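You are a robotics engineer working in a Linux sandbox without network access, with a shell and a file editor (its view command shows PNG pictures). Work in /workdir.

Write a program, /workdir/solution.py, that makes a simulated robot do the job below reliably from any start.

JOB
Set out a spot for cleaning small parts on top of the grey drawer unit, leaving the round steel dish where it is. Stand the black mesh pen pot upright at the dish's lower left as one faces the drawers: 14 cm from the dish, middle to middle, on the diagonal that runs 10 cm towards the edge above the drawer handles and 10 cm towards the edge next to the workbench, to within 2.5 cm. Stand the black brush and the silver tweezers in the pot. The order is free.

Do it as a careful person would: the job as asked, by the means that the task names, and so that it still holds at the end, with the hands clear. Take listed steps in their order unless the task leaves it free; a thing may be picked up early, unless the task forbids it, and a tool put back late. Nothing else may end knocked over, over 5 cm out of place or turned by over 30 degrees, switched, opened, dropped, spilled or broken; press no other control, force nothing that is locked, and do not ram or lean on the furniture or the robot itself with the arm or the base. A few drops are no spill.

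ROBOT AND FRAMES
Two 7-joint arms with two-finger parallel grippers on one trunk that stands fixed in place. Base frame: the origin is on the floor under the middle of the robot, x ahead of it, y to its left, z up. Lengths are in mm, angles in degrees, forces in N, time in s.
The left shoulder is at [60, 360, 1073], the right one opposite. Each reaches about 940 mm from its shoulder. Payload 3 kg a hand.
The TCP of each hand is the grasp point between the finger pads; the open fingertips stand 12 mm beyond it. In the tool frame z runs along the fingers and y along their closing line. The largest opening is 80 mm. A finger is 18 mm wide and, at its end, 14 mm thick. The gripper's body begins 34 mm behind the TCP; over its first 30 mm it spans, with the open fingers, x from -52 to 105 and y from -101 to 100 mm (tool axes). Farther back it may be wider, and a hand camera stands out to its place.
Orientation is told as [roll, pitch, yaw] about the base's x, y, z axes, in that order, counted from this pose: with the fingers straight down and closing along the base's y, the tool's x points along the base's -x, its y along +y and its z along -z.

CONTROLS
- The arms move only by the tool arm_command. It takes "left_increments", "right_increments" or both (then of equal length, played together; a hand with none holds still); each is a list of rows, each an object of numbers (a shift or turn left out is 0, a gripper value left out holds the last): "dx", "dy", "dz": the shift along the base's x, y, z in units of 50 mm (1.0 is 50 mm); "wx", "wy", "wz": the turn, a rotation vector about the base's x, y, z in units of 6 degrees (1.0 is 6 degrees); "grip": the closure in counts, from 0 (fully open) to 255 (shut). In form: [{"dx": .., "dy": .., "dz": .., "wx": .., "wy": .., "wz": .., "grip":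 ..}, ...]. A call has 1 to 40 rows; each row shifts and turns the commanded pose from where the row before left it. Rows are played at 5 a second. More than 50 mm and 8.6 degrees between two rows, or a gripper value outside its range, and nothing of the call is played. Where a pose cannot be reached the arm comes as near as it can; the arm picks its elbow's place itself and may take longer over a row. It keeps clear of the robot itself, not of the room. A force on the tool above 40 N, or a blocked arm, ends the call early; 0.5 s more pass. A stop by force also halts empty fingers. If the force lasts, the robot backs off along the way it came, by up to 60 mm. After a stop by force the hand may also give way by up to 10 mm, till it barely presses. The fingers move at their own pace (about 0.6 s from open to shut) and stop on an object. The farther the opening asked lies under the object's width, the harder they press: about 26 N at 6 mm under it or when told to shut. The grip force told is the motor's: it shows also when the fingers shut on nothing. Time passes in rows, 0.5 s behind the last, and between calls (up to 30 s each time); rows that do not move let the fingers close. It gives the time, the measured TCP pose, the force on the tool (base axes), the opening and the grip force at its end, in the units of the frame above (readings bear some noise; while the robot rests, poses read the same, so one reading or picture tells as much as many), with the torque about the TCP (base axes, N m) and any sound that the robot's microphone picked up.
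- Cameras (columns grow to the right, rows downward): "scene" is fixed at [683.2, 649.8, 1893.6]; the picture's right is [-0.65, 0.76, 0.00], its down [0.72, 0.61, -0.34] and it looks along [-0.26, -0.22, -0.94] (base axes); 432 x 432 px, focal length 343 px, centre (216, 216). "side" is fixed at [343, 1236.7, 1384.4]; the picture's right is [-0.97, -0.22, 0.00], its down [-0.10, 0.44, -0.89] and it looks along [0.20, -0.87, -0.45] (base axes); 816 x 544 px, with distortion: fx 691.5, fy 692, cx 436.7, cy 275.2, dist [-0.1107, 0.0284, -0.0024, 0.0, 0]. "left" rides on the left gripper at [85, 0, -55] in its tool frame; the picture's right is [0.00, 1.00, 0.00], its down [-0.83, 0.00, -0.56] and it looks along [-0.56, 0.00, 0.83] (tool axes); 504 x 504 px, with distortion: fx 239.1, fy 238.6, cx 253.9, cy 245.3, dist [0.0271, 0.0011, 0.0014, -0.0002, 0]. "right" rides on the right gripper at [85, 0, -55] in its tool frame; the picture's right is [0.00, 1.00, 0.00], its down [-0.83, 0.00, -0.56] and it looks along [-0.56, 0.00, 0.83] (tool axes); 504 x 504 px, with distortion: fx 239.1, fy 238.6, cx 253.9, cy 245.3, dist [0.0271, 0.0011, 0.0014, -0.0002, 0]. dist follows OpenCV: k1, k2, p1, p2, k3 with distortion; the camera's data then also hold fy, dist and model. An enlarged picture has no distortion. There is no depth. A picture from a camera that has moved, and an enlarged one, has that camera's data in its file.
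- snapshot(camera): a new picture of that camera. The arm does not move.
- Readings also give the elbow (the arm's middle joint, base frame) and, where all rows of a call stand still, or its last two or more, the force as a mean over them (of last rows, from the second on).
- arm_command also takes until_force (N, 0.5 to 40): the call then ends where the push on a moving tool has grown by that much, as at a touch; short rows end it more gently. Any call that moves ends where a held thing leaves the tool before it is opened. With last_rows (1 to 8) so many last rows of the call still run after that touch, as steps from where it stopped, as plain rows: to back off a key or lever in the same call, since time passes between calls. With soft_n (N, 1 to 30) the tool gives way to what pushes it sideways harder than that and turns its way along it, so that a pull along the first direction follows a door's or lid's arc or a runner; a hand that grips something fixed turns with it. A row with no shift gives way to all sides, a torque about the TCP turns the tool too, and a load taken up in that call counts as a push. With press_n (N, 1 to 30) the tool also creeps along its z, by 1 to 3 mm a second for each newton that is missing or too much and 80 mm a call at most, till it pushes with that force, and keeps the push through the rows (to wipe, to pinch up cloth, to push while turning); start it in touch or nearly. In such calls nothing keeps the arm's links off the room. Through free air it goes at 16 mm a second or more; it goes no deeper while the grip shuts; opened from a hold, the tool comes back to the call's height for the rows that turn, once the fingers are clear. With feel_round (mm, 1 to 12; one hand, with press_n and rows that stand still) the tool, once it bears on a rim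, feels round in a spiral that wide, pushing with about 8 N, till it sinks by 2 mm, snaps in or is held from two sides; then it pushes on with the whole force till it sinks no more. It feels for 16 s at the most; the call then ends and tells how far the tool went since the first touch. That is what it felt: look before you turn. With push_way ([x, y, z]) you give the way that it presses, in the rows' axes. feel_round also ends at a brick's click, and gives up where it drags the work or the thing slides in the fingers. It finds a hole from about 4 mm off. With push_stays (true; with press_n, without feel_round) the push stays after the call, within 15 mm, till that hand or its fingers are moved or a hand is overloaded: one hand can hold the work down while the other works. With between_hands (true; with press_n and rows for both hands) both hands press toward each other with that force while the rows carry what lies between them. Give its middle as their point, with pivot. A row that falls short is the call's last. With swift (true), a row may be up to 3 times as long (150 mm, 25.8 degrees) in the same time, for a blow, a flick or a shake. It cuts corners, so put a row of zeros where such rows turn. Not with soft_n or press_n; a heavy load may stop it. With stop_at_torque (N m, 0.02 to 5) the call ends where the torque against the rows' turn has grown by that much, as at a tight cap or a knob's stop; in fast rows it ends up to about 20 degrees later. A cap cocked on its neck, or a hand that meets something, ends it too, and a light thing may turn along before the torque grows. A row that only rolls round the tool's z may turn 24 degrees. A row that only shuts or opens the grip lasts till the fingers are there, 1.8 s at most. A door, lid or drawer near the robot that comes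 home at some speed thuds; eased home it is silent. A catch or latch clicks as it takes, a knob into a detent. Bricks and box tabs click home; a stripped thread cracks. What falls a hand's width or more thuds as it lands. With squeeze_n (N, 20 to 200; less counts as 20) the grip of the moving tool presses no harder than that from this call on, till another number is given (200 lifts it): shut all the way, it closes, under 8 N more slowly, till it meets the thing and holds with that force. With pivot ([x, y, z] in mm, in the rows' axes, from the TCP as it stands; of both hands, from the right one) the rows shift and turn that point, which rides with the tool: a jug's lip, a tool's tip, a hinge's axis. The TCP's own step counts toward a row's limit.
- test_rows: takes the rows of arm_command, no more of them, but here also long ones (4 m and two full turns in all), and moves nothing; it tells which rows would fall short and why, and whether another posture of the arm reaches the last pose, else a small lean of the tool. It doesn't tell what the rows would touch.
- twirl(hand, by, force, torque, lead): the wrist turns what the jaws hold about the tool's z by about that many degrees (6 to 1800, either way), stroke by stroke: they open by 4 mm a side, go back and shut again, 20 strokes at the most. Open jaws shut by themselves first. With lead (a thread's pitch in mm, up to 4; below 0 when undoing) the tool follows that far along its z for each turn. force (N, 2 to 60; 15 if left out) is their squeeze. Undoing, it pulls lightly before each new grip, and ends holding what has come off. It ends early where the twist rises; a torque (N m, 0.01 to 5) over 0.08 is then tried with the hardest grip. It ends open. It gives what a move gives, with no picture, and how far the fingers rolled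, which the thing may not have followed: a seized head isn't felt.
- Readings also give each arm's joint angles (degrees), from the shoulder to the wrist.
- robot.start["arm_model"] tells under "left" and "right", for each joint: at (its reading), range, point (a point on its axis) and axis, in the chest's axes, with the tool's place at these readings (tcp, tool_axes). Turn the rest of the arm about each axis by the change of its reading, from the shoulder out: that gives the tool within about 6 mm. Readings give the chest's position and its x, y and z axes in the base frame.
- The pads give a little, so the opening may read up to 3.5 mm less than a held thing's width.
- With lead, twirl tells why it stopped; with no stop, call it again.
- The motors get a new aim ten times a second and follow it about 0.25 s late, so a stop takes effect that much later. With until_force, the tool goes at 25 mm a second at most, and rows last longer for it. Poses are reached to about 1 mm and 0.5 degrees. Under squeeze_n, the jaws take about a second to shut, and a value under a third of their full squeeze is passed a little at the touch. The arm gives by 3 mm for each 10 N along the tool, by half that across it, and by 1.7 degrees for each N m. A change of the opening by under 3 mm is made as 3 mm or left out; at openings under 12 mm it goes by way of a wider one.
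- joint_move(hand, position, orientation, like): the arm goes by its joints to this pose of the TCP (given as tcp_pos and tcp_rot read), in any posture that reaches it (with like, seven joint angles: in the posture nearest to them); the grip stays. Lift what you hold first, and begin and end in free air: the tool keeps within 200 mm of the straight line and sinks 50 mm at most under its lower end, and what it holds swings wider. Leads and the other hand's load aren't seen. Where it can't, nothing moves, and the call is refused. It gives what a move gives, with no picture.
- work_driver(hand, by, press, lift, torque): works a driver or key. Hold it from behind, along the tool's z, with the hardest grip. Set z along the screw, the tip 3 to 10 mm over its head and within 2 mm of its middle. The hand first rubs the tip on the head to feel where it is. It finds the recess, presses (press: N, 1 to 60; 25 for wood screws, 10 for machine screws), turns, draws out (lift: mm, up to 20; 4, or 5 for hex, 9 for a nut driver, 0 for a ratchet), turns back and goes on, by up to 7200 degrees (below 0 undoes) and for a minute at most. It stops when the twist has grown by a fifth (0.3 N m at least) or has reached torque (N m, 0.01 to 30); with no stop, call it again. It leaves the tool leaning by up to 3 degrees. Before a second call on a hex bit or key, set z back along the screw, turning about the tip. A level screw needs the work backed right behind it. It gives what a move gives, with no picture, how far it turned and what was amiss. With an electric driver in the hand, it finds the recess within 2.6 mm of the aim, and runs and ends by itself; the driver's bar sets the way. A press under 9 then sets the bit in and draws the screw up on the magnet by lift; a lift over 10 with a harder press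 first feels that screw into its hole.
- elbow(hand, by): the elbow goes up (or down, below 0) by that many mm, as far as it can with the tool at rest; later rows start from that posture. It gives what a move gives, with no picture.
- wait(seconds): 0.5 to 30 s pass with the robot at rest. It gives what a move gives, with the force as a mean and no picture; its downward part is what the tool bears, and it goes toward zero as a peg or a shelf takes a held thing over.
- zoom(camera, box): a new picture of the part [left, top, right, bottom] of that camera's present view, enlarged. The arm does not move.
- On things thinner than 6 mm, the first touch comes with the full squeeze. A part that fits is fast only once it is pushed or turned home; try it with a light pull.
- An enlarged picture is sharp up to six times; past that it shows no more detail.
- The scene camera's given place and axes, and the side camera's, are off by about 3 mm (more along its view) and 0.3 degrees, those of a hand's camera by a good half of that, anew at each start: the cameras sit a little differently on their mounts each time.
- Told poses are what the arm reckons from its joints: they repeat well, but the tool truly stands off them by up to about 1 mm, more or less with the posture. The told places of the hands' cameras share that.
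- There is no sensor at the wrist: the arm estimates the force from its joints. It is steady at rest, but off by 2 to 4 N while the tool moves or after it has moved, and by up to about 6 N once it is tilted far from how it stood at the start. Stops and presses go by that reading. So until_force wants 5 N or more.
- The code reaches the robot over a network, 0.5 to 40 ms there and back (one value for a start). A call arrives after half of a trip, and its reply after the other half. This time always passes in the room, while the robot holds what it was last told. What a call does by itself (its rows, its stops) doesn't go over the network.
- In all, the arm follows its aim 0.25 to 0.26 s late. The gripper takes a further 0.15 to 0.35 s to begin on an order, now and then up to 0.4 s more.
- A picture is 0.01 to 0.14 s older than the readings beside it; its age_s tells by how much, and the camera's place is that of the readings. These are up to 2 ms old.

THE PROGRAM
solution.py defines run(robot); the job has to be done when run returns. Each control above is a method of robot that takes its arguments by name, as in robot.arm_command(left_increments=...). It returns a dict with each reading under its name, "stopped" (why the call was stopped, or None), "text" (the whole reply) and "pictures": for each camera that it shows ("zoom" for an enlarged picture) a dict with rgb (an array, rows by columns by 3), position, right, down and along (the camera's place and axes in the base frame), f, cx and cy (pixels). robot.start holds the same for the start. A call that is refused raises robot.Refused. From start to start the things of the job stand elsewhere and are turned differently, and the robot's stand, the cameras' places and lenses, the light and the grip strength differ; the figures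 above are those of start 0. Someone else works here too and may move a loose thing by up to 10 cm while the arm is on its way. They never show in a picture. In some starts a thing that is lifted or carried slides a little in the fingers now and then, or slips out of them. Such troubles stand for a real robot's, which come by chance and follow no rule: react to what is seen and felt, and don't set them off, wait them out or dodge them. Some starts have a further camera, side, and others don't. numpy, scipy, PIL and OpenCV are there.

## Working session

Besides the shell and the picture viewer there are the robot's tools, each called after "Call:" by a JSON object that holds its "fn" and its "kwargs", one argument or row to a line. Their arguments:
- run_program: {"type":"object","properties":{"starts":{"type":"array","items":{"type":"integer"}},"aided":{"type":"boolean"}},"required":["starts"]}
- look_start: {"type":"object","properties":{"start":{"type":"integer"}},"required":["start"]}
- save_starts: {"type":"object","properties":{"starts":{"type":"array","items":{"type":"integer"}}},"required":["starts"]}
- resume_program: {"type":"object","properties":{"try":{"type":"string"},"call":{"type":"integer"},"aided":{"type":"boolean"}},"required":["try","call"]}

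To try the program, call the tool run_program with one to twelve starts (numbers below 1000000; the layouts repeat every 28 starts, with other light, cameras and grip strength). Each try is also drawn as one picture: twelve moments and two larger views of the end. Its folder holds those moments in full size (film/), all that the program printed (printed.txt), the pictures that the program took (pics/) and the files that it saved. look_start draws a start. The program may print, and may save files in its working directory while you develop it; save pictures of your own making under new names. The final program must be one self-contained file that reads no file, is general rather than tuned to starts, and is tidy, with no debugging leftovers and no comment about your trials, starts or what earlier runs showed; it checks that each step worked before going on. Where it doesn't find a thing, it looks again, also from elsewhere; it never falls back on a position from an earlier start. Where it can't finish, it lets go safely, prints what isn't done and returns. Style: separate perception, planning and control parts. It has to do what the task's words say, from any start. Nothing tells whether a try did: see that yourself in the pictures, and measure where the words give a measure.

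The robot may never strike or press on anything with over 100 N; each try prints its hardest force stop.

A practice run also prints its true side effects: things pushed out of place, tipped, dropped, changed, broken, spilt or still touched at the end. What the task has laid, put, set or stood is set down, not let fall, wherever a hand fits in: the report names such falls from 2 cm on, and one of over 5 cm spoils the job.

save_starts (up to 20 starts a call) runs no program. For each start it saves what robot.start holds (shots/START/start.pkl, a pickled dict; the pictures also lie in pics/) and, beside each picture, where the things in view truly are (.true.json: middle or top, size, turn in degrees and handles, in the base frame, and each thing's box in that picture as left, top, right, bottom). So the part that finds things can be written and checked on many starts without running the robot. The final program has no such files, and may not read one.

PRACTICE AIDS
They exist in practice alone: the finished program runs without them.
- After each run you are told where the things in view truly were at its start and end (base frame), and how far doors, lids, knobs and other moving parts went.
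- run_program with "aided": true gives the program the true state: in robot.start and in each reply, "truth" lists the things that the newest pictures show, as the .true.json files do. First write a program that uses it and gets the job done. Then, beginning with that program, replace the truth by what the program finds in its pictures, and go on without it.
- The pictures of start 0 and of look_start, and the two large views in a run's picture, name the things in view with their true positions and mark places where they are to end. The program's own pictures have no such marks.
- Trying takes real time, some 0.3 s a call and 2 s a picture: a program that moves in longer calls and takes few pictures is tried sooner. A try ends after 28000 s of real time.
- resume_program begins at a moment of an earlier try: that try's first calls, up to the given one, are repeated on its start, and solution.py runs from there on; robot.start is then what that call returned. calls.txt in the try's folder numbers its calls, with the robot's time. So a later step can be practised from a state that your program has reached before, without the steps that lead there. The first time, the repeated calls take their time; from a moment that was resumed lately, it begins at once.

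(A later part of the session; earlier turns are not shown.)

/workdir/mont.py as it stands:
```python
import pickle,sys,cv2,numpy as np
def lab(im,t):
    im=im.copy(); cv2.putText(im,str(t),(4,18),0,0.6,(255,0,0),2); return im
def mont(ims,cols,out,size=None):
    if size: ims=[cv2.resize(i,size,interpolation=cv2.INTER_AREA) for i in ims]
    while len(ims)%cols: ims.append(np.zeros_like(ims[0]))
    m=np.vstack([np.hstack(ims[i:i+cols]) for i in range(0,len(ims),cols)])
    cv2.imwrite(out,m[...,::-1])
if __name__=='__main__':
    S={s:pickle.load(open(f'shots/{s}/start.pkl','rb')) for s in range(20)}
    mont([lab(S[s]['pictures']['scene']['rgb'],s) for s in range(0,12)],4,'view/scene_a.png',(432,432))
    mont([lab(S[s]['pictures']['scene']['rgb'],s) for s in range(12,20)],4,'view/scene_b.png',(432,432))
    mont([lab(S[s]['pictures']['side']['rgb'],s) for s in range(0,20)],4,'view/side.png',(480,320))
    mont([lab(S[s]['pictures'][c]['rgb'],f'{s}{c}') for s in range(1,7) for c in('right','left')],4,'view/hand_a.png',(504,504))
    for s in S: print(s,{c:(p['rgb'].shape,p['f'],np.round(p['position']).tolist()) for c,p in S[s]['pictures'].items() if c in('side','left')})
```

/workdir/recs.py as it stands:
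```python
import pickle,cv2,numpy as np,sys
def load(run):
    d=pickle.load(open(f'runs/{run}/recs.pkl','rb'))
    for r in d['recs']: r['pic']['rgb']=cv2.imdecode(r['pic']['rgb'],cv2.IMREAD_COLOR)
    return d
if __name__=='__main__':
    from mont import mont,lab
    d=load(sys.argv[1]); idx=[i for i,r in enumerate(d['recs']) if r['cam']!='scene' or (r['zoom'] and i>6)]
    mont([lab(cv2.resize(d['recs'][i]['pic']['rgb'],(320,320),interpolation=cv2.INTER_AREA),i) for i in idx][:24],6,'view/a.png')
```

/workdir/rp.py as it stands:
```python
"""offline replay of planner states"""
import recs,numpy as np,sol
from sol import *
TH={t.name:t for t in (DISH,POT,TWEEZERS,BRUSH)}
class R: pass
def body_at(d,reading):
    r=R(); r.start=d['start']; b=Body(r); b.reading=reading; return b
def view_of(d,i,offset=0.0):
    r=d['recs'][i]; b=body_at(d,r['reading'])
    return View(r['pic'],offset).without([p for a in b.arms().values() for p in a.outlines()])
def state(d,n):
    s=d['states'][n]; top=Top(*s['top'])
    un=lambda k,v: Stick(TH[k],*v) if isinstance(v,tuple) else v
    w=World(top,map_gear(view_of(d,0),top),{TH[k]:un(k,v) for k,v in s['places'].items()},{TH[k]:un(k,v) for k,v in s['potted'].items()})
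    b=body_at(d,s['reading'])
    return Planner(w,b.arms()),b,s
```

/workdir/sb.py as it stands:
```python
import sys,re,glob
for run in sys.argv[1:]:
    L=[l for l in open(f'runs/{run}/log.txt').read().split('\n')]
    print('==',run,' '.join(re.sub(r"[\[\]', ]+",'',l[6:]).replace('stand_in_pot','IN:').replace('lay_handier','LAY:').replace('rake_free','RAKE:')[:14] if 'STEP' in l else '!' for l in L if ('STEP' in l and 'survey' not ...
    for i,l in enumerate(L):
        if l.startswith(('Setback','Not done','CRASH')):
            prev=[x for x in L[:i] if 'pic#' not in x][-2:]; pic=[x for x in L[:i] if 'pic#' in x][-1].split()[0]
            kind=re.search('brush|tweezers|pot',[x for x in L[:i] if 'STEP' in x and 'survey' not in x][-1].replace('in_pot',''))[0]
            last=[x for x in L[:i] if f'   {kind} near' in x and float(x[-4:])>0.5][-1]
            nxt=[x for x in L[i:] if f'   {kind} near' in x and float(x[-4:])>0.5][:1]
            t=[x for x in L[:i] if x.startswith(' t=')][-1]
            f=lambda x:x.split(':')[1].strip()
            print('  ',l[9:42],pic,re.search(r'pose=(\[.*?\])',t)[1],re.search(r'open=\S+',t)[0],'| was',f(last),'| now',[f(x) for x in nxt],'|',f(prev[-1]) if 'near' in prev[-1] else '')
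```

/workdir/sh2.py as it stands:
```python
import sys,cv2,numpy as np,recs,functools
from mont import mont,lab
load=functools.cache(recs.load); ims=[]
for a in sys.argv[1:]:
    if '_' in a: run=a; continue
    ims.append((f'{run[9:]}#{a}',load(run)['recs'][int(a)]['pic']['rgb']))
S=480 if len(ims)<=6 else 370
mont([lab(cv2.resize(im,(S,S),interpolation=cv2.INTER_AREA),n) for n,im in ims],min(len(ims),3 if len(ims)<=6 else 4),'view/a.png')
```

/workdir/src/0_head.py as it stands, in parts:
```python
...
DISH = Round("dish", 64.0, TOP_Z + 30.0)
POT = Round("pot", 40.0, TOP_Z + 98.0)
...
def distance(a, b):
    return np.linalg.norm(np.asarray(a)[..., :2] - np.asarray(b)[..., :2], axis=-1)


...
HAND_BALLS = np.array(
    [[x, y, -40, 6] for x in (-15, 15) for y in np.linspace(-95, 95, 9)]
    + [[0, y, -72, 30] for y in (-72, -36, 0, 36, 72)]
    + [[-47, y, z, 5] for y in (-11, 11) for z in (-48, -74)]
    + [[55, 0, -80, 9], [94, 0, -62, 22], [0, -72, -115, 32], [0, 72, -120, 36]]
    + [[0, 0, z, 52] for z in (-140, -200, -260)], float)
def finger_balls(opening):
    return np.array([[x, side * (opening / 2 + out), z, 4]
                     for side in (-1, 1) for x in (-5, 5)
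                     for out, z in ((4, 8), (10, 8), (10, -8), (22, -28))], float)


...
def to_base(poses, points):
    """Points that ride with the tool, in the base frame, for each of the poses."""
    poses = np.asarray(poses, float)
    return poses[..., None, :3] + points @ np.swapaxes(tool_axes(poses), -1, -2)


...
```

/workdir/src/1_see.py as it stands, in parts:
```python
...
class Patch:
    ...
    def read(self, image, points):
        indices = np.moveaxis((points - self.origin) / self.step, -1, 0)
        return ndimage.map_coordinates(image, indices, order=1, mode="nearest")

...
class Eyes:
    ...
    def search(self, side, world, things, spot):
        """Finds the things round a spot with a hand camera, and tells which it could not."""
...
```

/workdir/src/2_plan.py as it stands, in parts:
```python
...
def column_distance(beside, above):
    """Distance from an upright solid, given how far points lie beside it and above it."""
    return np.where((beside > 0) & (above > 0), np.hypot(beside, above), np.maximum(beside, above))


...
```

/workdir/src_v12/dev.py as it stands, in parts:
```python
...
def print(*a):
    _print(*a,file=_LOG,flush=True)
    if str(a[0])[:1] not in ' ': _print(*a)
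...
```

Call:
{"fn": "run_program", "kwargs": {
  "starts": [58,59,60,61,63,64,65,66,68,69,70,71]
}}

```text
start 58: the program ran to its end; ended at 127 s after 96 calls; force stops 0; side effects: none; picture: runs/014_start58/film.png
truly, at the start (base frame, mm): pen pot middle [422.0, -165.0, 849.0], turned 130.0 degrees; top of the drawer unit top [658.0, -106.0, 800.0], turned 135.0 degrees; antistatic brush middle [777.0, -211.0, 809.0], turned 91.0 degrees; tweezers middle [486.0, -260.0, 803.0], turned -76.0 degrees
truly, at the end (base frame, mm): pen pot middle [644.0, 6.0, 849.0], turned 134.0 degrees; top of the drawer unit top [658.0, -106.0, 800.0], turned 135.0 degrees; antistatic brush middle [659.0, 2.0, 866.0], turned 51.0 degrees; tweezers middle [647.0, 6.0, 855.0], turned -132.0 degrees; sponge middle [495.0, 566.0, 816.0]
truly, parts that move: top drawer slides from 0 (shut) to 475 (open) mm: 0 at the start, 0 to 0 on the way, 0 at the end; second drawer slides from 0 (shut) to 475 (open) mm: 0 at the start, 0 to 0 on the way, 0 at the end; extractor key slides from 0 (shut) to 2 (open) mm: -0 at the start, -0 to -0 on the way, -0 at the end; extractor fan turns from 0 (shut) to 360 (open) degrees: -0 at the start, -0 to -0 on the way, -0 at the end; third drawer slides from 0 (shut) to 475 (open) mm: 0 at the start, 0 to 0 on the way, 0 at the end

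start 59: the program ran to its end; ended at 205 s after 152 calls; force stops 0; side effects: none; picture: runs/014_start59/film.png
truly, at the start (base frame, mm): pen pot middle [407.0, -4.0, 849.0], turned -140.0 degrees; top of the drawer unit top [658.0, -106.0, 800.0], turned 135.0 degrees; antistatic brush middle [650.0, 137.0, 809.0], turned -171.0 degrees; tweezers middle [328.0, -68.0, 803.0], turned 155.0 degrees; extractor fan middle [759.0, 372.0, 896.0], turned to -0.0 degrees (shut 0.0, open 360.0); fume extractor middle [757.0, 375.0, 890.0], turned -135.0 degrees; extractor key middle [693.0, 356.0, 828.0], slid to -0.0 (shut 0.0, open 2.0); alcohol pad tin middle [576.0, 506.0, 809.0], turned -135.0 degrees; steel parts dish middle [585.0, -144.0, 815.0], turned 135.0 degrees; sponge middle [495.0, 566.0, 816.0]; brass wool tip cleaner middle [766.0, 514.0, 814.0], turned 135.0 degrees
truly, at the end (base frame, mm): pen pot middle [585.0, -8.0, 849.0], turned -145.0 degrees; top of the drawer unit top [658.0, -106.0, 800.0], turned 135.0 degrees; antistatic brush middle [572.0, -8.0, 863.0], turned -88.0 degrees; tweezers middle [585.0, -6.0, 855.0], turned -119.0 degrees; sponge middle [495.0, 566.0, 816.0]
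truly, parts that move: extractor fan turns from 0 (shut) to 360 (open) degrees: -0 at the start, -0 to -0 on the way, -0 at the end; extractor key slides from 0 (shut) to 2 (open) mm: -0 at the start, -0 to -0 on the way, -0 at the end; top drawer slides from 0 (shut) to 475 (open) mm: 0 at the start, 0 to 0 on the way, 0 at the end; second drawer slides from 0 (shut) to 475 (open) mm: 0 at the start, 0 to 0 on the way, 0 at the end; third drawer slides from 0 (shut) to 475 (open) mm: 0 at the start, 0 to 0 on the way, 0 at the end; temperature dial turns from 0 (shut) to 250 (open) degrees: 0 at the start, 0 to 0 on the way, 0 at the end
Setback: the left hand did not arrive (stopped in row 3 (left hand): the held thing left the tool; the commanded pose is now the measured one)
Setback: the right hand did not arrive (stopped in row 1 (right hand): the held thing left the tool; the commanded pose is now the measured one)

start 60: the program ran to its end; ended at 193 s after 133 calls; force stops 0; side effects: none; picture: runs/014_start60/film.png
truly, at the start (base frame, mm): pen pot middle [429.0, -224.0, 849.0], turned -13.0 degrees; top of the drawer unit top [658.0, -177.0, 800.0], turned 135.0 degrees; antistatic brush middle [748.0, 4.0, 809.0], turned -139.0 degrees; tweezers middle [645.0, 41.0, 803.0], turned 170.0 degrees; extractor fan middle [759.0, 301.0, 896.0], turned to -0.0 degrees (shut 0.0, open 360.0); fume extractor middle [757.0, 304.0, 890.0], turned -135.0 degrees; extractor key middle [693.0, 286.0, 828.0], slid to -0.0 (shut 0.0, open 2.0); steel parts dish middle [670.0, -262.0, 815.0], turned 135.0 degrees; alcohol pad tin middle [576.0, 435.0, 809.0], turned -135.0 degrees
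truly, at the end (base frame, mm): pen pot middle [669.0, -123.0, 849.0], turned -10.0 degrees; top of the drawer unit top [658.0, -177.0, 800.0], turned 135.0 degrees; antistatic brush middle [660.0, -121.0, 863.0], turned -97.0 degrees; tweezers middle [667.0, -137.0, 859.0], turned 78.0 degrees; sponge middle [495.0, 495.0, 816.0]; alcohol pad tin middle [576.0, 435.0, 809.0], turned -135.0 degrees
truly, parts that move: extractor fan turns from 0 (shut) to 360 (open) degrees: -0 at the start, -0 to -0 on the way, -0 at the end; extractor key slides from 0 (shut) to 2 (open) mm: -0 at the start, -0 to -0 on the way, -0 at the end; top drawer slides from 0 (shut) to 475 (open) mm: 0 at the start, 0 to 0 on the way, 0 at the end; second drawer slides from 0 (shut) to 475 (open) mm: 0 at the start, 0 to 0 on the way, 0 at the end; third drawer slides from 0 (shut) to 475 (open) mm: 0 at the start, 0 to 0 on the way, 0 at the end; temperature dial turns from 0 (shut) to 250 (open) degrees: 0 at the start, 0 to 0 on the way, 0 at the end

start 61: the program ran to its end; ended at 207 s after 151 calls; force stops 0; side effects: none; picture: runs/014_start61/film.png
truly, at the start (base frame, mm): pen pot middle [462.0, -34.0, 849.0], turned -40.0 degrees; top of the drawer unit top [658.0, -106.0, 800.0], turned 135.0 degrees; antistatic brush middle [713.0, 135.0, 809.0], turned 156.0 degrees; tweezers middle [557.0, 84.0, 803.0], turned 63.0 degrees; steel parts dish middle [653.0, -181.0, 815.0], turned 135.0 degrees; extractor fan middle [759.0, 372.0, 896.0], turned to -0.0 degrees (shut 0.0, open 360.0); extractor key middle [693.0, 356.0, 828.0], slid to -0.0 (shut 0.0, open 2.0); fume extractor middle [757.0, 375.0, 890.0], turned -135.0 degrees
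truly, at the end (base frame, mm): pen pot middle [656.0, -42.0, 849.0], turned -41.0 degrees; top of the drawer unit top [658.0, -106.0, 800.0], turned 135.0 degrees; antistatic brush middle [665.0, -35.0, 864.0], turned 124.0 degrees; tweezers middle [657.0, -44.0, 855.0], turned 76.0 degrees; sponge middle [495.0, 566.0, 816.0]
truly, parts that move: extractor fan turns from 0 (shut) to 360 (open) degrees: -0 at the start, -0 to -0 on the way, -0 at the end; extractor key slides from 0 (shut) to 2 (open) mm: -0 at the start, -0 to -0 on the way, -0 at the end; top drawer slides from 0 (shut) to 475 (open) mm: 0 at the start, 0 to 0 on the way, 0 at the end; second drawer slides from 0 (shut) to 475 (open) mm: 0 at the start, 0 to 0 on the way, 0 at the end; third drawer slides from 0 (shut) to 475 (open) mm: 0 at the start, 0 to 0 on the way, 0 at the end
Setback: the left hand did not arrive (stopped in row 4 (left hand): the held thing left the tool; the commanded pose is now the measured one)
Setback: the left hand did not arrive (stopped in row 5 (left hand): the held thing left the tool; the commanded pose is now the measured one)
Setback: the left hand did not arrive (stopped in row 5 (left hand): the held thing left the tool; the commanded pose is now the measured one)

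start 63: the program ran to its end; ended at 192 s after 133 calls; force stops 0; side effects: none; picture: runs/014_start63/film.png
truly, at the start (base frame, mm): pen pot middle [409.0, -105.0, 849.0], turned -124.0 degrees; top of the drawer unit top [622.0, -141.0, 800.0], turned 135.0 degrees; antistatic brush middle [653.0, 68.0, 809.0], turned -130.0 degrees; tweezers middle [457.0, 51.0, 803.0], turned 63.0 degrees; extractor fan middle [724.0, 337.0, 896.0], turned to -0.0 degrees (shut 0.0, open 360.0); fume extractor middle [721.0, 339.0, 890.0], turned -135.0 degrees; extractor key middle [658.0, 321.0, 828.0], slid to -0.0 (shut 0.0, open 2.0); steel parts dish middle [551.0, -200.0, 815.0], turned 135.0 degrees; alcohol pad tin middle [541.0, 470.0, 809.0], turned -135.0 degrees; brass wool tip cleaner middle [730.0, 479.0, 814.0], turned 135.0 degrees; solder reel middle [785.0, 516.0, 813.0], turned -155.0 degrees; sponge middle [460.0, 530.0, 816.0]
truly, at the end (base frame, mm): pen pot middle [551.0, -61.0, 849.0], turned -122.0 degrees; top of the drawer unit top [622.0, -141.0, 800.0], turned 135.0 degrees; antistatic brush middle [546.0, -53.0, 863.0], turned -147.0 degrees; tweezers middle [549.0, -62.0, 855.0], turned 29.0 degrees; sponge middle [460.0, 530.0, 816.0]; alcohol pad tin middle [541.0, 470.0, 809.0], turned -135.0 degrees
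truly, parts that move: extractor fan turns from 0 (shut) to 360 (open) degrees: -0 at the start, -0 to -0 on the way, -0 at the end; extractor key slides from 0 (shut) to 2 (open) mm: -0 at the start, -0 to -0 on the way, -0 at the end; top drawer slides from 0 (shut) to 475 (open) mm: 0 at the start, 0 to 0 on the way, 0 at the end; second drawer slides from 0 (shut) to 475 (open) mm: 0 at the start, 0 to 0 on the way, 0 at the end; third drawer slides from 0 (shut) to 475 (open) mm: 0 at the start, 0 to 0 on the way, 0 at the end

start 64: the program ran to its end; ended at 155 s after 117 calls; force stops 0; side effects: none; picture: runs/014_start64/film.png
truly, at the start (base frame, mm): pen pot middle [437.0, -171.0, 849.0], turned -114.0 degrees; top of the drawer unit top [658.0, -106.0, 800.0], turned 135.0 degrees; antistatic brush middle [745.0, -248.0, 809.0], turned -145.0 degrees; tweezers middle [388.0, -10.0, 803.0], turned -76.0 degrees; extractor fan middle [759.0, 372.0, 896.0], turned to -0.0 degrees (shut 0.0, open 360.0); fume extractor middle [757.0, 375.0, 890.0], turned -135.0 degrees; steel parts dish middle [681.0, -16.0, 815.0], turned 135.0 degrees; extractor key middle [693.0, 356.0, 828.0], slid to -0.0 (shut 0.0, open 2.0)
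truly, at the end (base frame, mm): pen pot middle [686.0, 127.0, 849.0], turned -118.0 degrees; top of the drawer unit top [658.0, -106.0, 800.0], turned 135.0 degrees; antistatic brush middle [685.0, 137.0, 863.0], turned 2.0 degrees; tweezers middle [688.0, 125.0, 855.0], turned -167.0 degrees; sponge middle [495.0, 566.0, 816.0]
truly, parts that move: extractor fan turns from 0 (shut) to 360 (open) degrees: -0 at the start, -0 to -0 on the way, -0 at the end; extractor key slides from 0 (shut) to 2 (open) mm: -0 at the start, -0 to -0 on the way, -0 at the end; top drawer slides from 0 (shut) to 475 (open) mm: 0 at the start, 0 to 0 on the way, 0 at the end; second drawer slides from 0 (shut) to 475 (open) mm: 0 at the start, 0 to 0 on the way, 0 at the end; third drawer slides from 0 (shut) to 475 (open) mm: 0 at the start, 0 to 0 on the way, 0 at the end; temperature dial turns from 0 (shut) to 250 (open) degrees: 0 at the start, 0 to 0 on the way, 0 at the end
Setback: the right hand did not arrive (stopped in row 10 (right hand): the held thing left the tool; the commanded pose is now the measured one)

start 65: the program ran to its end; ended at 234 s after 177 calls; force stops 0; side effects: none; picture: runs/014_start65/film.png
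truly, at the start (base frame, mm): pen pot middle [421.0, -175.0, 849.0], turned 117.0 degrees; top of the drawer unit top [658.0, -106.0, 800.0], turned 135.0 degrees; antistatic brush middle [834.0, -244.0, 809.0], turned -84.0 degrees; tweezers middle [323.0, -79.0, 803.0], turned -120.0 degrees; fume extractor middle [757.0, 375.0, 890.0], turned -135.0 degrees; extractor key middle [693.0, 356.0, 828.0], slid to -0.0 (shut 0.0, open 2.0); steel parts dish middle [617.0, -115.0, 815.0], turned 135.0 degrees
truly, at the end (base frame, mm): pen pot middle [622.0, 24.0, 849.0], turned 116.0 degrees; top of the drawer unit top [658.0, -106.0, 800.0], turned 135.0 degrees; antistatic brush middle [614.0, 35.0, 862.0], turned 43.0 degrees; tweezers middle [630.0, 30.0, 858.0], turned -135.0 degrees; sponge middle [495.0, 566.0, 816.0]
truly, parts that move: extractor key slides from 0 (shut) to 2 (open) mm: -0 at the start, -0 to -0 on the way, -0 at the end; top drawer slides from 0 (shut) to 475 (open) mm: 0 at the start, 0 to 0 on the way, 0 at the end; second drawer slides from 0 (shut) to 475 (open) mm: 0 at the start, 0 to 0 on the way, 0 at the end; extractor fan turns from 0 (shut) to 360 (open) degrees: -0 at the start, -0 to -0 on the way, -0 at the end; third drawer slides from 0 (shut) to 475 (open) mm: 0 at the start, 0 to 0 on the way, 0 at the end
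Setback: the right hand did not arrive (stopped in row 8 (right hand): the held thing left the tool; the commanded pose is now the measured one)
Setback: the right hand did not arrive (stopped in row 5 (right hand): the held thing left the tool; the commanded pose is now the measured one)
Setback: the right hand did not arrive (stopped in row 13 (right hand): the held thing left the tool; the commanded pose is now the measured one)

start 66: the program ran to its end; ended at 149 s after 112 calls; force stops 0; side effects: none; picture: runs/014_start66/film.png
truly, at the start (base frame, mm): pen pot middle [436.0, -88.0, 849.0], turned 78.0 degrees; top of the drawer unit top [658.0, -106.0, 800.0], turned 135.0 degrees; antistatic brush middle [724.0, 75.0, 809.0], turned -175.0 degrees; tweezers middle [439.0, 47.0, 803.0], turned 121.0 degrees; extractor fan middle [759.0, 372.0, 896.0], turned to -0.0 degrees (shut 0.0, open 360.0); fume extractor middle [757.0, 375.0, 890.0], turned -135.0 degrees; extractor key middle [693.0, 356.0, 828.0], slid to -0.0 (shut 0.0, open 2.0); steel parts dish middle [601.0, -187.0, 815.0], turned 135.0 degrees; alcohol pad tin middle [576.0, 506.0, 809.0], turned -135.0 degrees
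truly, at the end (base frame, mm): pen pot middle [602.0, -46.0, 849.0], turned 81.0 degrees; top of the drawer unit top [658.0, -106.0, 800.0], turned 135.0 degrees; antistatic brush middle [608.0, -40.0, 863.0], turned 134.0 degrees; tweezers middle [599.0, -48.0, 855.0], turned 86.0 degrees
truly, parts that move: extractor fan turns from 0 (shut) to 360 (open) degrees: -0 at the start, -0 to -0 on the way, -0 at the end; extractor key slides from 0 (shut) to 2 (open) mm: -0 at the start, -0 to -0 on the way, -0 at the end; top drawer slides from 0 (shut) to 475 (open) mm: 0 at the start, 0 to 0 on the way, 0 at the end; second drawer slides from 0 (shut) to 475 (open) mm: 0 at the start, 0 to 0 on the way, 0 at the end; third drawer slides from 0 (shut) to 475 (open) mm: 0 at the start, 0 to 0 on the way, 0 at the end; temperature dial turns from 0 (shut) to 250 (open) degrees: 0 at the start, 0 to 0 on the way, 0 at the end

start 68: the program ran to its end; ended at 211 s after 157 calls; force stops 0; side effects: none; picture: runs/014_start68/film.png
truly, at the start (base frame, mm): pen pot middle [438.0, -163.0, 849.0], turned 168.0 degrees; top of the drawer unit top [658.0, -106.0, 800.0], turned 135.0 degrees; antistatic brush middle [872.0, -165.0, 809.0], turned -24.0 degrees; tweezers middle [321.0, -82.0, 803.0], turned -98.0 degrees; steel parts dish middle [646.0, -98.0, 815.0], turned 135.0 degrees; fume extractor middle [757.0, 375.0, 890.0], turned -135.0 degrees; extractor key middle [693.0, 356.0, 828.0], slid to -0.0 (shut 0.0, open 2.0)
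truly, at the end (base frame, mm): pen pot middle [649.0, 44.0, 849.0], turned 172.0 degrees; top of the drawer unit top [658.0, -106.0, 800.0], turned 135.0 degrees; antistatic brush middle [666.0, 40.0, 865.0], turned 91.0 degrees; tweezers middle [658.0, 54.0, 859.0], turned -130.0 degrees; sponge middle [495.0, 566.0, 816.0]
truly, parts that move: extractor key slides from 0 (shut) to 2 (open) mm: -0 at the start, -0 to -0 on the way, -0 at the end; top drawer slides from 0 (shut) to 475 (open) mm: 0 at the start, 0 to 0 on the way, 0 at the end; second drawer slides from 0 (shut) to 475 (open) mm: 0 at the start, 0 to 0 on the way, 0 at the end; extractor fan turns from 0 (shut) to 360 (open) degrees: -0 at the start, -0 to -0 on the way, -0 at the end; third drawer slides from 0 (shut) to 475 (open) mm: 0 at the start, 0 to 0 on the way, 0 at the end
Setback: the right hand did not arrive (stopped in row 1 (right hand): the held thing left the tool; the commanded pose is now the measured one)
Setback: the right hand did not arrive (stopped in row 13 (right hand): the held thing left the tool; the commanded pose is now the measured one)

start 69: the program ran to its end; ended at 165 s after 124 calls; force stops 0; side effects: none; picture: runs/014_start69/film.png
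truly, at the start (base frame, mm): pen pot middle [466.0, -36.0, 849.0], turned 139.0 degrees; top of the drawer unit top [658.0, -106.0, 800.0], turned 135.0 degrees; antistatic brush middle [700.0, 169.0, 809.0], turned 129.0 degrees; tweezers middle [478.0, 110.0, 803.0], turned 66.0 degrees; extractor fan middle [759.0, 372.0, 896.0], turned to -0.0 degrees (shut 0.0, open 360.0); extractor key middle [693.0, 356.0, 828.0], slid to -0.0 (shut 0.0, open 2.0); fume extractor middle [757.0, 375.0, 890.0], turned -135.0 degrees
truly, at the end (base frame, mm): pen pot middle [727.0, 36.0, 849.0], turned 136.0 degrees; top of the drawer unit top [658.0, -106.0, 800.0], turned 135.0 degrees; antistatic brush middle [713.0, 45.0, 864.0], turned 52.0 degrees; tweezers middle [729.0, 36.0, 855.0], turned 137.0 degrees; sponge middle [495.0, 566.0, 816.0]
truly, parts that move: extractor fan turns from 0 (shut) to 360 (open) degrees: -0 at the start, -0 to -0 on the way, -0 at the end; extractor key slides from 0 (shut) to 2 (open) mm: -0 at the start, -0 to -0 on the way, -0 at the end; top drawer slides from 0 (shut) to 475 (open) mm: 0 at the start, 0 to 0 on the way, 0 at the end; second drawer slides from 0 (shut) to 475 (open) mm: 0 at the start, 0 to 0 on the way, 0 at the end; temperature dial turns from 0 (shut) to 250 (open) degrees: 0 at the start, 0 to 0 on the way, 0 at the end; third drawer slides from 0 (shut) to 475 (open) mm: 0 at the start, 0 to 0 on the way, 0 at the end
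Setback: the tweezers is no longer where it was

start 70: the program ran to its end; ended at 399 s after 288 calls; force stops 0; side effects: none; picture: runs/014_start70/film.png
truly, at the start (base frame, mm): pen pot middle [466.0, -200.0, 849.0], turned -56.0 degrees; top of the drawer unit top [693.0, -141.0, 800.0], turned 135.0 degrees; antistatic brush middle [821.0, -121.0, 809.0], turned 145.0 degrees; tweezers middle [467.0, -50.0, 803.0], turned 59.0 degrees; extractor fan middle [795.0, 337.0, 896.0], turned to -0.0 degrees (shut 0.0, open 360.0); steel parts dish middle [703.0, -274.0, 815.0], turned 135.0 degrees; fume extractor middle [792.0, 339.0, 890.0], turned -135.0 degrees; extractor key middle [728.0, 321.0, 828.0], slid to -0.0 (shut 0.0, open 2.0)
truly, at the end (base frame, mm): pen pot middle [705.0, -137.0, 849.0], turned -45.0 degrees; top of the drawer unit top [693.0, -141.0, 800.0], turned 135.0 degrees; antistatic brush middle [709.0, -135.0, 863.0], turned -49.0 degrees; tweezers middle [716.0, -153.0, 862.0], turned -67.0 degrees
truly, parts that move: extractor fan turns from 0 (shut) to 360 (open) degrees: -0 at the start, -0 to -0 on the way, -0 at the end; extractor key slides from 0 (shut) to 2 (open) mm: -0 at the start, -0 to -0 on the way, -0 at the end; top drawer slides from 0 (shut) to 475 (open) mm: 0 at the start, 0 to 0 on the way, 0 at the end; second drawer slides from 0 (shut) to 475 (open) mm: 0 at the start, 0 to 0 on the way, 0 at the end; third drawer slides from 0 (shut) to 475 (open) mm: 0 at the start, 0 to 0 on the way, 0 at the end
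Setback: the left hand did not arrive (stopped in row 4 (left hand): the held thing left the tool; the commanded pose is now the measured one)
Setback: the left hand did not arrive (stopped in row 7 (left hand): the held thing left the tool; the commanded pose is now the measured one)
Setback: the right hand did not arrive (stopped in row 3 (right hand): the held thing left the tool; the commanded pose is now the measured one)
Setback: the left hand did not arrive (stopped in row 22 (left hand): the held thing left the tool; the commanded pose is now the measured one)
Setback: the right hand did not arrive (stopped in row 14 (right hand): the held thing left the tool; the commanded pose is now the measured one)
Setback: the fingers met something over the tweezers
Setback: the fingers met something over the tweezers
Setback: the tweezers is not in the fingers
Setback: the right hand did not arrive (stopped in row 3 (right hand): the held thing left the tool; the commanded pose is now the measured one)

start 71: the program ran to its end; ended at 159 s after 114 calls; force stops 0; side effects: none; picture: runs/014_start71/film.png
truly, at the start (base frame, mm): pen pot middle [477.0, -156.0, 849.0], turned 117.0 degrees; top of the drawer unit top [658.0, -106.0, 800.0], turned 135.0 degrees; antistatic brush middle [771.0, 92.0, 809.0], turned 115.0 degrees; tweezers middle [435.0, 63.0, 803.0], turned -4.0 degrees; extractor fan middle [759.0, 372.0, 896.0], turned to -0.0 degrees (shut 0.0, open 360.0); fume extractor middle [757.0, 375.0, 890.0], turned -135.0 degrees; extractor key middle [693.0, 356.0, 828.0], slid to -0.0 (shut 0.0, open 2.0); steel parts dish middle [677.0, -94.0, 815.0], turned 135.0 degrees; alcohol pad tin middle [576.0, 506.0,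 809.0], turned -135.0 degrees
truly, at the end (base frame, mm): pen pot middle [680.0, 44.0, 849.0], turned 122.0 degrees; top of the drawer unit top [658.0, -106.0, 800.0], turned 135.0 degrees; antistatic brush middle [669.0, 52.0, 864.0], turned 37.0 degrees; tweezers middle [686.0, 50.0, 857.0], turned -114.0 degrees; sponge middle [495.0, 566.0, 816.0]
truly, parts that move: extractor fan turns from 0 (shut) to 360 (open) degrees: -0 at the start, -0 to -0 on the way, -0 at the end; extractor key slides from 0 (shut) to 2 (open) mm: -0 at the start, -0 to -0 on the way, -0 at the end; top drawer slides from 0 (shut) to 475 (open) mm: 0 at the start, 0 to 0 on the way, 0 at the end; second drawer slides from 0 (shut) to 475 (open) mm: 0 at the start, 0 to 0 on the way, 0 at the end; temperature dial turns from 0 (shut) to 250 (open) degrees: 0 at the start, 0 to 0 on the way, 0 at the end; third drawer slides from 0 (shut) to 475 (open) mm: 0 at the start, 0 to 0 on the way, 0 at the end
```

```bash
cd /workdir && python sb.py 014_start70 014_start59 014_start68 | cut -c1-230; grep -n "STOP" runs/014_start70/log.txt | cut -c1-150 | grep -v "held thi"
```

```text
== 014_start70 move_pot703.0- IN:tweezers ! IN:tweezers ! IN:tweezers ! IN:tweezers ! IN:tweezers ! LAY:tweezers ! LAY:tweezers ! LAY:tweezers IN:tweezers ! LAY:brush ! LAY:brush IN:brush
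   the left hand did not arrive (sto pic#22 [479.9, -95.7, 883.0, -112.7, 0.1, 25.6] open=0.0 | was c=[467.5, -51.9] h=58.9 s=0.80 | now ['c=[468.1, -61.5] h=61.2 s=0.83'] | 
   the left hand did not arrive (sto pic#29 [522.3, -116.7, 911.3, -101.7, -0.1, 14.8] open=0.0 | was c=[469.4, -63.7] h=61.6 s=0.85 | now ['c=[509.8, -76.8] h=73.8 s=0.85'] | 
   the right hand did not arrive (st pic#37 [517.1, -117.6, 873.8, -97.2, 0.0, 29.2] open=0.0 | was c=[511.1, -75.0] h=74.0 s=0.88 | now ['c=[513.6, -70.4] h=75.2 s=0.85'] | 
   the left hand did not arrive (sto pic#44 [691.2, -135.1, 1019.8, -13.6, -0.4, -37.5] open=0.0 | was c=[516.7, -69.0] h=75.4 s=0.80 | now ['c=[557.2, -237.4] h=11.8 s=0.83'] | 
   the right hand did not arrive (st pic#55 [626.8, -175.7, 965.9, 132.3, 0.2, -17.1] open=0.0 | was c=[559.2, -233.9] h=12.0 s=0.83 | now ['c=[633.2, -210.5] h=91.2 s=0.69'] | 
   the fingers met something over th pic#66 [634.7, -210.0, 818.3, -88.8, -0.1, 15.1] open=23.6 | was c=[634.1, -204.7] h=91.2 s=0.60 | now ['c=[633.6, -210.6] h=91.5 s=0.67'] | 
   the fingers met something over th pic#72 [635.1, -209.1, 820.4, 91.3, -0.8, -14.8] open=35.3 | was c=[635.6, -212.7] h=91.1 s=0.55 | now ['c=[633.1, -211.0] h=90.4 s=0.68'] | 
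   the tweezers is not in the finger pic#87 [706.0, -137.7, 916.3, -30.1, 0.1, -37.1] open=0.0 | was c=[552.3, -136.8] h=58.7 s=0.62 | now [] | 
   the right hand did not arrive (st pic#103 [841.4, -135.3, 840.6, -34.1, 0.2, -14.9] open=0.0 | was c=[820.4, -121.3] h=-34.5 s=0.83 | now ['c=[822.4, -126.4] h=-34.7 s=0.84'] | 
== 014_start59 move_pot586.0- IN:tweezers LAY:brush ! LAY:brush IN:brush ! IN:brush
   the left hand did not arrive (sto pic#37 [655.6, 137.5, 837.5, 8.6, -0.2, -0.2] open=0.0 | was c=[659.0, 137.0] h=8.1 s=0.82 | now ['c=[653.5, 134.4] h=8.3 s=0.85'] | 
   the right hand did not arrive (st pic#49 [579.2, 166.9, 844.7, 150.1, -0.2, 35.0] open=0.0 | was c=[619.7, 142.9] h=-30.5 s=0.80 | now ['c=[616.3, 144.0] h=-32.1 s=0.85'] | 
== 014_start68 move_pot645.04 IN:tweezers LAY:brush ! LAY:brush ! LAY:brush IN:brush
   the right hand did not arrive (st pic#39 [849.1, -155.8, 842.6, 156.0, -0.3, 30.2] open=0.0 | was c=[874.1, -166.9] h=156.5 s=0.83 | now ['c=[869.8, -165.2] h=156.5 s=0.84'] | 
   the right hand did not arrive (st pic#45 [708.9, -223.4, 861.0, 94.7, -0.3, 29.8] open=0.0 | was c=[869.0, -166.1] h=156.7 s=0.83 | now ['c=[740.7, -230.1] h=109.4 s=0.88'] | 
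77: t=57.0 l n=21  pose=[479.9, -95.7, 883.0, -112.7, 0.1, 25.6] q=[37, 34, 18, 99, -35, 67, -40] F=[-0.3, 0.6, 1.3] open=0.0 STOP stopped in row 4 (l
107: t=83.4 l n=21  pose=[522.3, -116.7, 911.3, -101.7, -0.1, 14.8] q=[30, 38, 24, 90, -28, 68, -38] F=[-1.5, -1.2, 0.6] open=0.0 STOP stopped in row 
139: t=109.2 r n=27  pose=[517.1, -117.6, 873.8, -97.2, 0.0, 29.2] q=[4, 13, 23, 138, 58, 23, 70] F=[1.0, 0.2, 0.9] open=0.0 STOP stopped in row 3 (ri
169: t=137.9 l n=27  pose=[691.2, -135.1, 1019.8, -13.6, -0.4, -37.5] q=[40, 35, -1, 87, -33, 27, 51] F=[-2.3, 3.1, 0.6] open=0.0 STOP stopped in row 
207: t=173.0 r n=24  pose=[626.8, -175.7, 965.9, 132.3, 0.2, -17.1] q=[30, 20, -17, 107, 23, 64, -131] F=[0.0, 0.8, 1.8] open=0.0 STOP stopped in row 
242: t=202.3 r n=12 UF pose=[635.1, -209.5, 818.2, -88.8, 0.2, 14.9] q=[-2, 31, 15, 119, 15, 29, 87] F=[0.5, 3.8, 1.8] open=23.9 STOP stopped in row 1
265: t=218.8 r n=11 UF pose=[635.4, -210.6, 823.1, 91.0, -0.1, -15.0] q=[22, 30, -9, 118, 35, 34, -106] F=[-0.6, 4.3, 2.3] open=35.6 STOP stopped in r
288: t=235.4 r n=12 UF pose=[636.0, -214.6, 827.7, 91.2, -0.2, -14.9] q=[23, 29, -10, 118, 36, 35, -107] F=[-0.6, 1.1, 2.2] open=36.0 STOP stopped in 
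289: t=237.2 r n=7 UF pose=[636.5, -214.9, 826.6, 91.1, 0.1, -14.9] q=[23, 30, -10, 117, 35, 35, -107] F=[-1.4, 1.5, 4.5] open=35.6 STOP stopped in ro
329: t=280.6 r n=20 UF pose=[709.9, -138.3, 947.5, -30.2, 0.1, -37.1] q=[35, 26, -14, 109, -48, 31, 92] F=[-2.6, 2.1, 1.5] open=0.0 STOP stopped in ro
378: t=324.0 r n=3  pose=[841.4, -135.3, 840.6, -34.1, 0.2, -14.9] q=[29, 64, -19, 57, 6, 52, 52] F=[-0.4, 1.8, 1.0] open=0.0 STOP stopped in row 3 (r
```

```bash
cd /workdir && python sh2.py 014_start70 60 61 65 66 72 78; sed -n 232,300p runs/014_start70/log.txt | grep "pic#\|t=.*UF\|t=.*n=1 " | cut -c1-120 | head -30
```

```text
  pic#65 right
  pic#66 right
 t=202.3 r n=12 UF pose=[635.1, -209.5, 818.2, -88.8, 0.2, 14.9] q=[-2, 31, 15, 119, 15, 29, 87] F=[0.5, 3.8, 1.8] open=
 t=203.3 r n=2 UF pose=[634.7, -210.0, 818.3, -88.8, -0.1, 15.1] q=[-2, 31, 15, 119, 15, 30, 86] F=[-0.4, 4.5, 6.5] open
  pic#67 scene zoom
  pic#68 scene zoom
  pic#69 scene zoom
  pic#70 scene zoom
  pic#71 right
  pic#72 right
 t=218.8 r n=11 UF pose=[635.4, -210.6, 823.1, 91.0, -0.1, -15.0] q=[22, 30, -9, 118, 35, 34, -106] F=[-0.6, 4.3, 2.3] o
 t=220.1 r n=4 UF pose=[635.1, -209.1, 820.4, 91.3, -0.8, -14.8] q=[22, 30, -9, 118, 36, 33, -107] F=[-2.1, 6.7, 11.3] o
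  pic#73 scene zoom
  pic#74 scene zoom
  pic#75 scene zoom
  pic#76 scene zoom
  pic#77 right
  pic#78 right
 t=235.4 r n=12 UF pose=[636.0, -214.6, 827.7, 91.2, -0.2, -14.9] q=[23, 29, -10, 118, 36, 35, -107] F=[-0.6, 1.1, 2.2] 
 t=237.2 r n=7 UF pose=[636.5, -214.9, 826.6, 91.1, 0.1, -14.9] q=[23, 30, -10, 117, 35, 35, -107] F=[-1.4, 1.5, 4.5] op
 t=238.9 r n=6 UF pose=[635.5, -215.1, 816.5, 91.0, 0.2, -15.1] q=[22, 31, -10, 117, 36, 34, -108] F=[-0.5, 4.3, 6.5] op
  pic#79 right
 t=240.3 r n=1  pose=[635.1, -217.3, 814.9, 90.6, 0.2, -15.1] q=[22, 31, -10, 118, 37, 34, -108] F=[-0.7, 1.2, 1.7] open
 t=247.4 r n=7 UF pose=[549.1, -143.9, 815.9, 59.4, 0.0, -15.1] q=[36, 23, -8, 134, 48, 15, -77] F=[-0.8, 2.0, 3.3] open
 t=248.5 r n=1  pose=[549.2, -143.7, 815.1, 59.4, 0.0, -15.1] q=[36, 24, -8, 134, 48, 15, -77] F=[0.7, 0.3, 1.1] open=24
```

View /workdir/view/a.png

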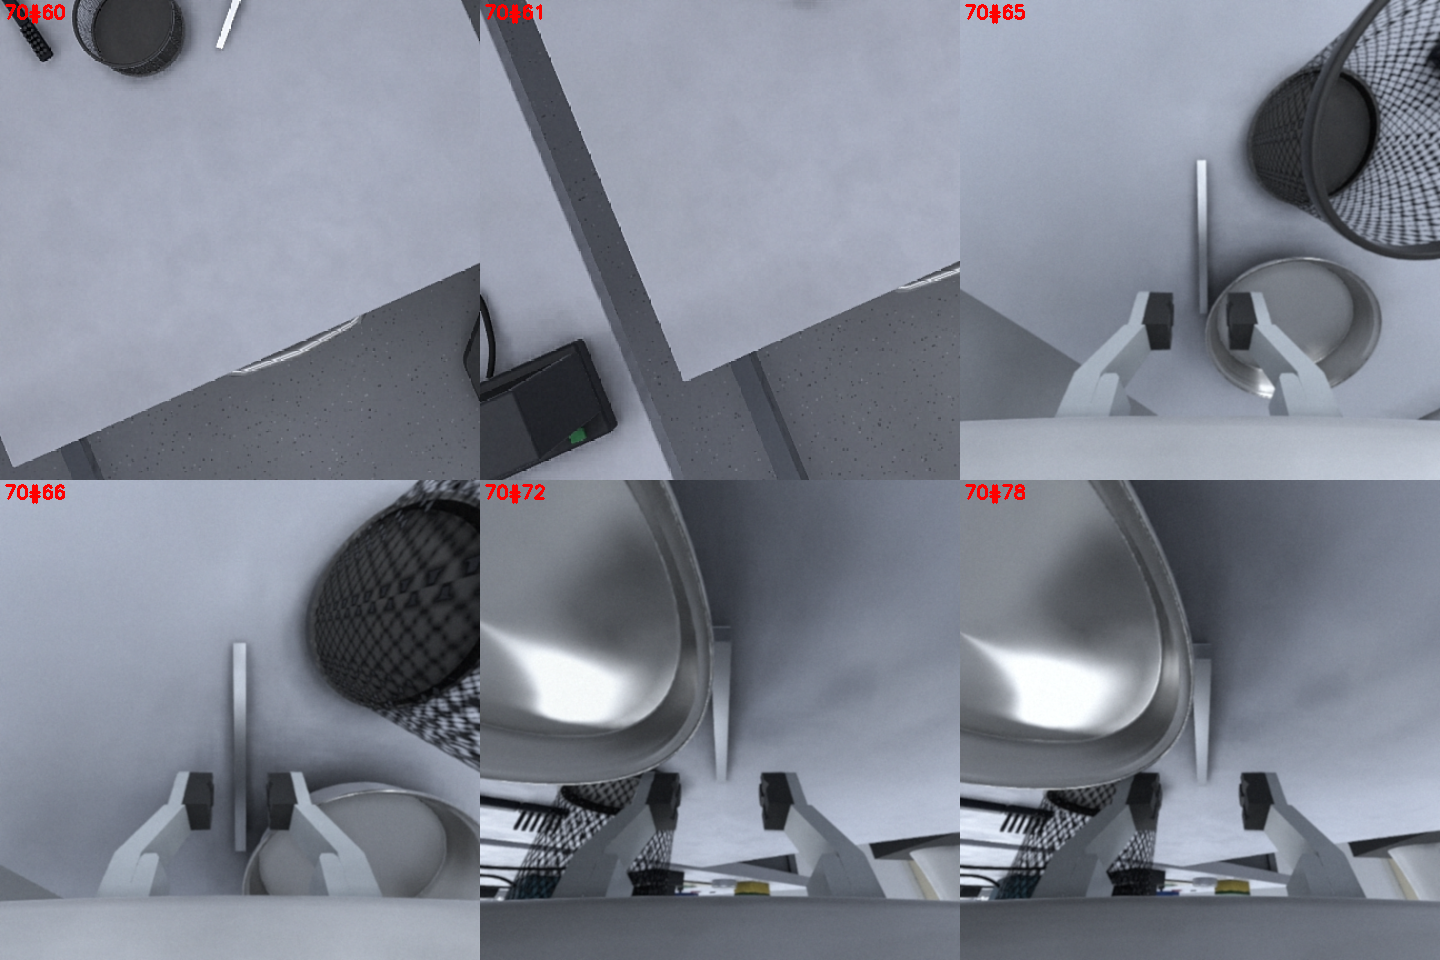

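```bash
cd /workdir && grep -B1 "STEP lay_handier \['tw" runs/014_start70/log.txt | grep plans | cut -c1-200; grep "pot near.*r30\|dish near.*r30" runs/014_start70/log.txt | awk '{print $1,$6,$7}' | tr '\n' ' ' | cut -c300-900; cat > t3.py <<'E'
from rp import *
import re
d=recs.load('014_start70')
L=open('runs/014_start70/log.txt').read().split('\n')
n=[int(re.search(r'S(\d+)',L[i-1])[1]) for i,l in enumerate(L) if "STEP lay_handier ['tw" in l]
print()
for k,pose,o in zip(n,([635.1, -209.5, 818.2, -88.8, 0.2, 14.9],[635.4, -210.6, 823.1, 91.0, -0.1, -15.0],[636.0, -214.6, 827.7, 91.2, -0.2, -14.9]),(24,36,36)):
    w=state(d,k)[0].world
    balls=np.vstack([HAND_BALLS,finger_balls(o)]); P=to_base(np.array(pose),balls[:,:3])
    pot=column_distance(np.abs(distance(P,w.pot)-38)-2,P[:,2]-POT.rim_z)-balls[:,3]
    dish=column_distance(distance(P,w.dish)-DISH.radius,P[:,2]-DISH.rim_z)-balls[:,3]
    print(w.pot.round(),w.dish.round(),'pot',pot.min().round(1),balls[pot.argmin()],'dish',dish.min().round(1),balls[dish.argmin()])
E
python t3.py
```

```text
 plans S21 2 [('r', 2.55), ('r', 2.93)] -> ([0], Pinch(along=np.float64(60.0), pitch=15.0, flipped=False, opening=24.0, tilt=0.0)) cpu 65.0
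 plans S24 2 [('r', 2.98), ('r', 3.38)] -> ([0], Pinch(along=np.float64(60.0), pitch=-15.0, flipped=True, opening=36.0, tilt=0.0)) cpu 69.7
 plans S27 2 [('r', 2.14), ('r', 2.62)] -> ([0], Pinch(along=np.float64(60.0), pitch=-15.0, flipped=True, opening=36.0, tilt=0.0)) cpu 73.7
 -279.4] pot [705.3, -140.0] dish [703.0, -280.7] pot [705.3, -140.0] dish [710.0, -284.7] pot [705.0, -141.0] dish [710.0, -284.7] pot [705.5, -141.0] dish [710.0, -284.7] pot [705.5, -140.5] dish [710.0, -284.7] pot [705.5, -140.0] dish [710.0, -284.7] pot [705.9, -140.6] 

[ 705. -140.] [ 702. -279.] pot 10.6 [ 94.   0. -62.  22.] dish 9.4 [-5. 22. -8.  4.]
[ 705. -140.] [ 703. -279.] pot 18.0 [  0. -72. -72.  30.] dish 5.6 [  5. -28.  -8.   4.]
[ 705. -140.] [ 703. -281.] pot 21.7 [  0. -72. -72.  30.] dish 4.5 [  5. -28.  -8.   4.]
```

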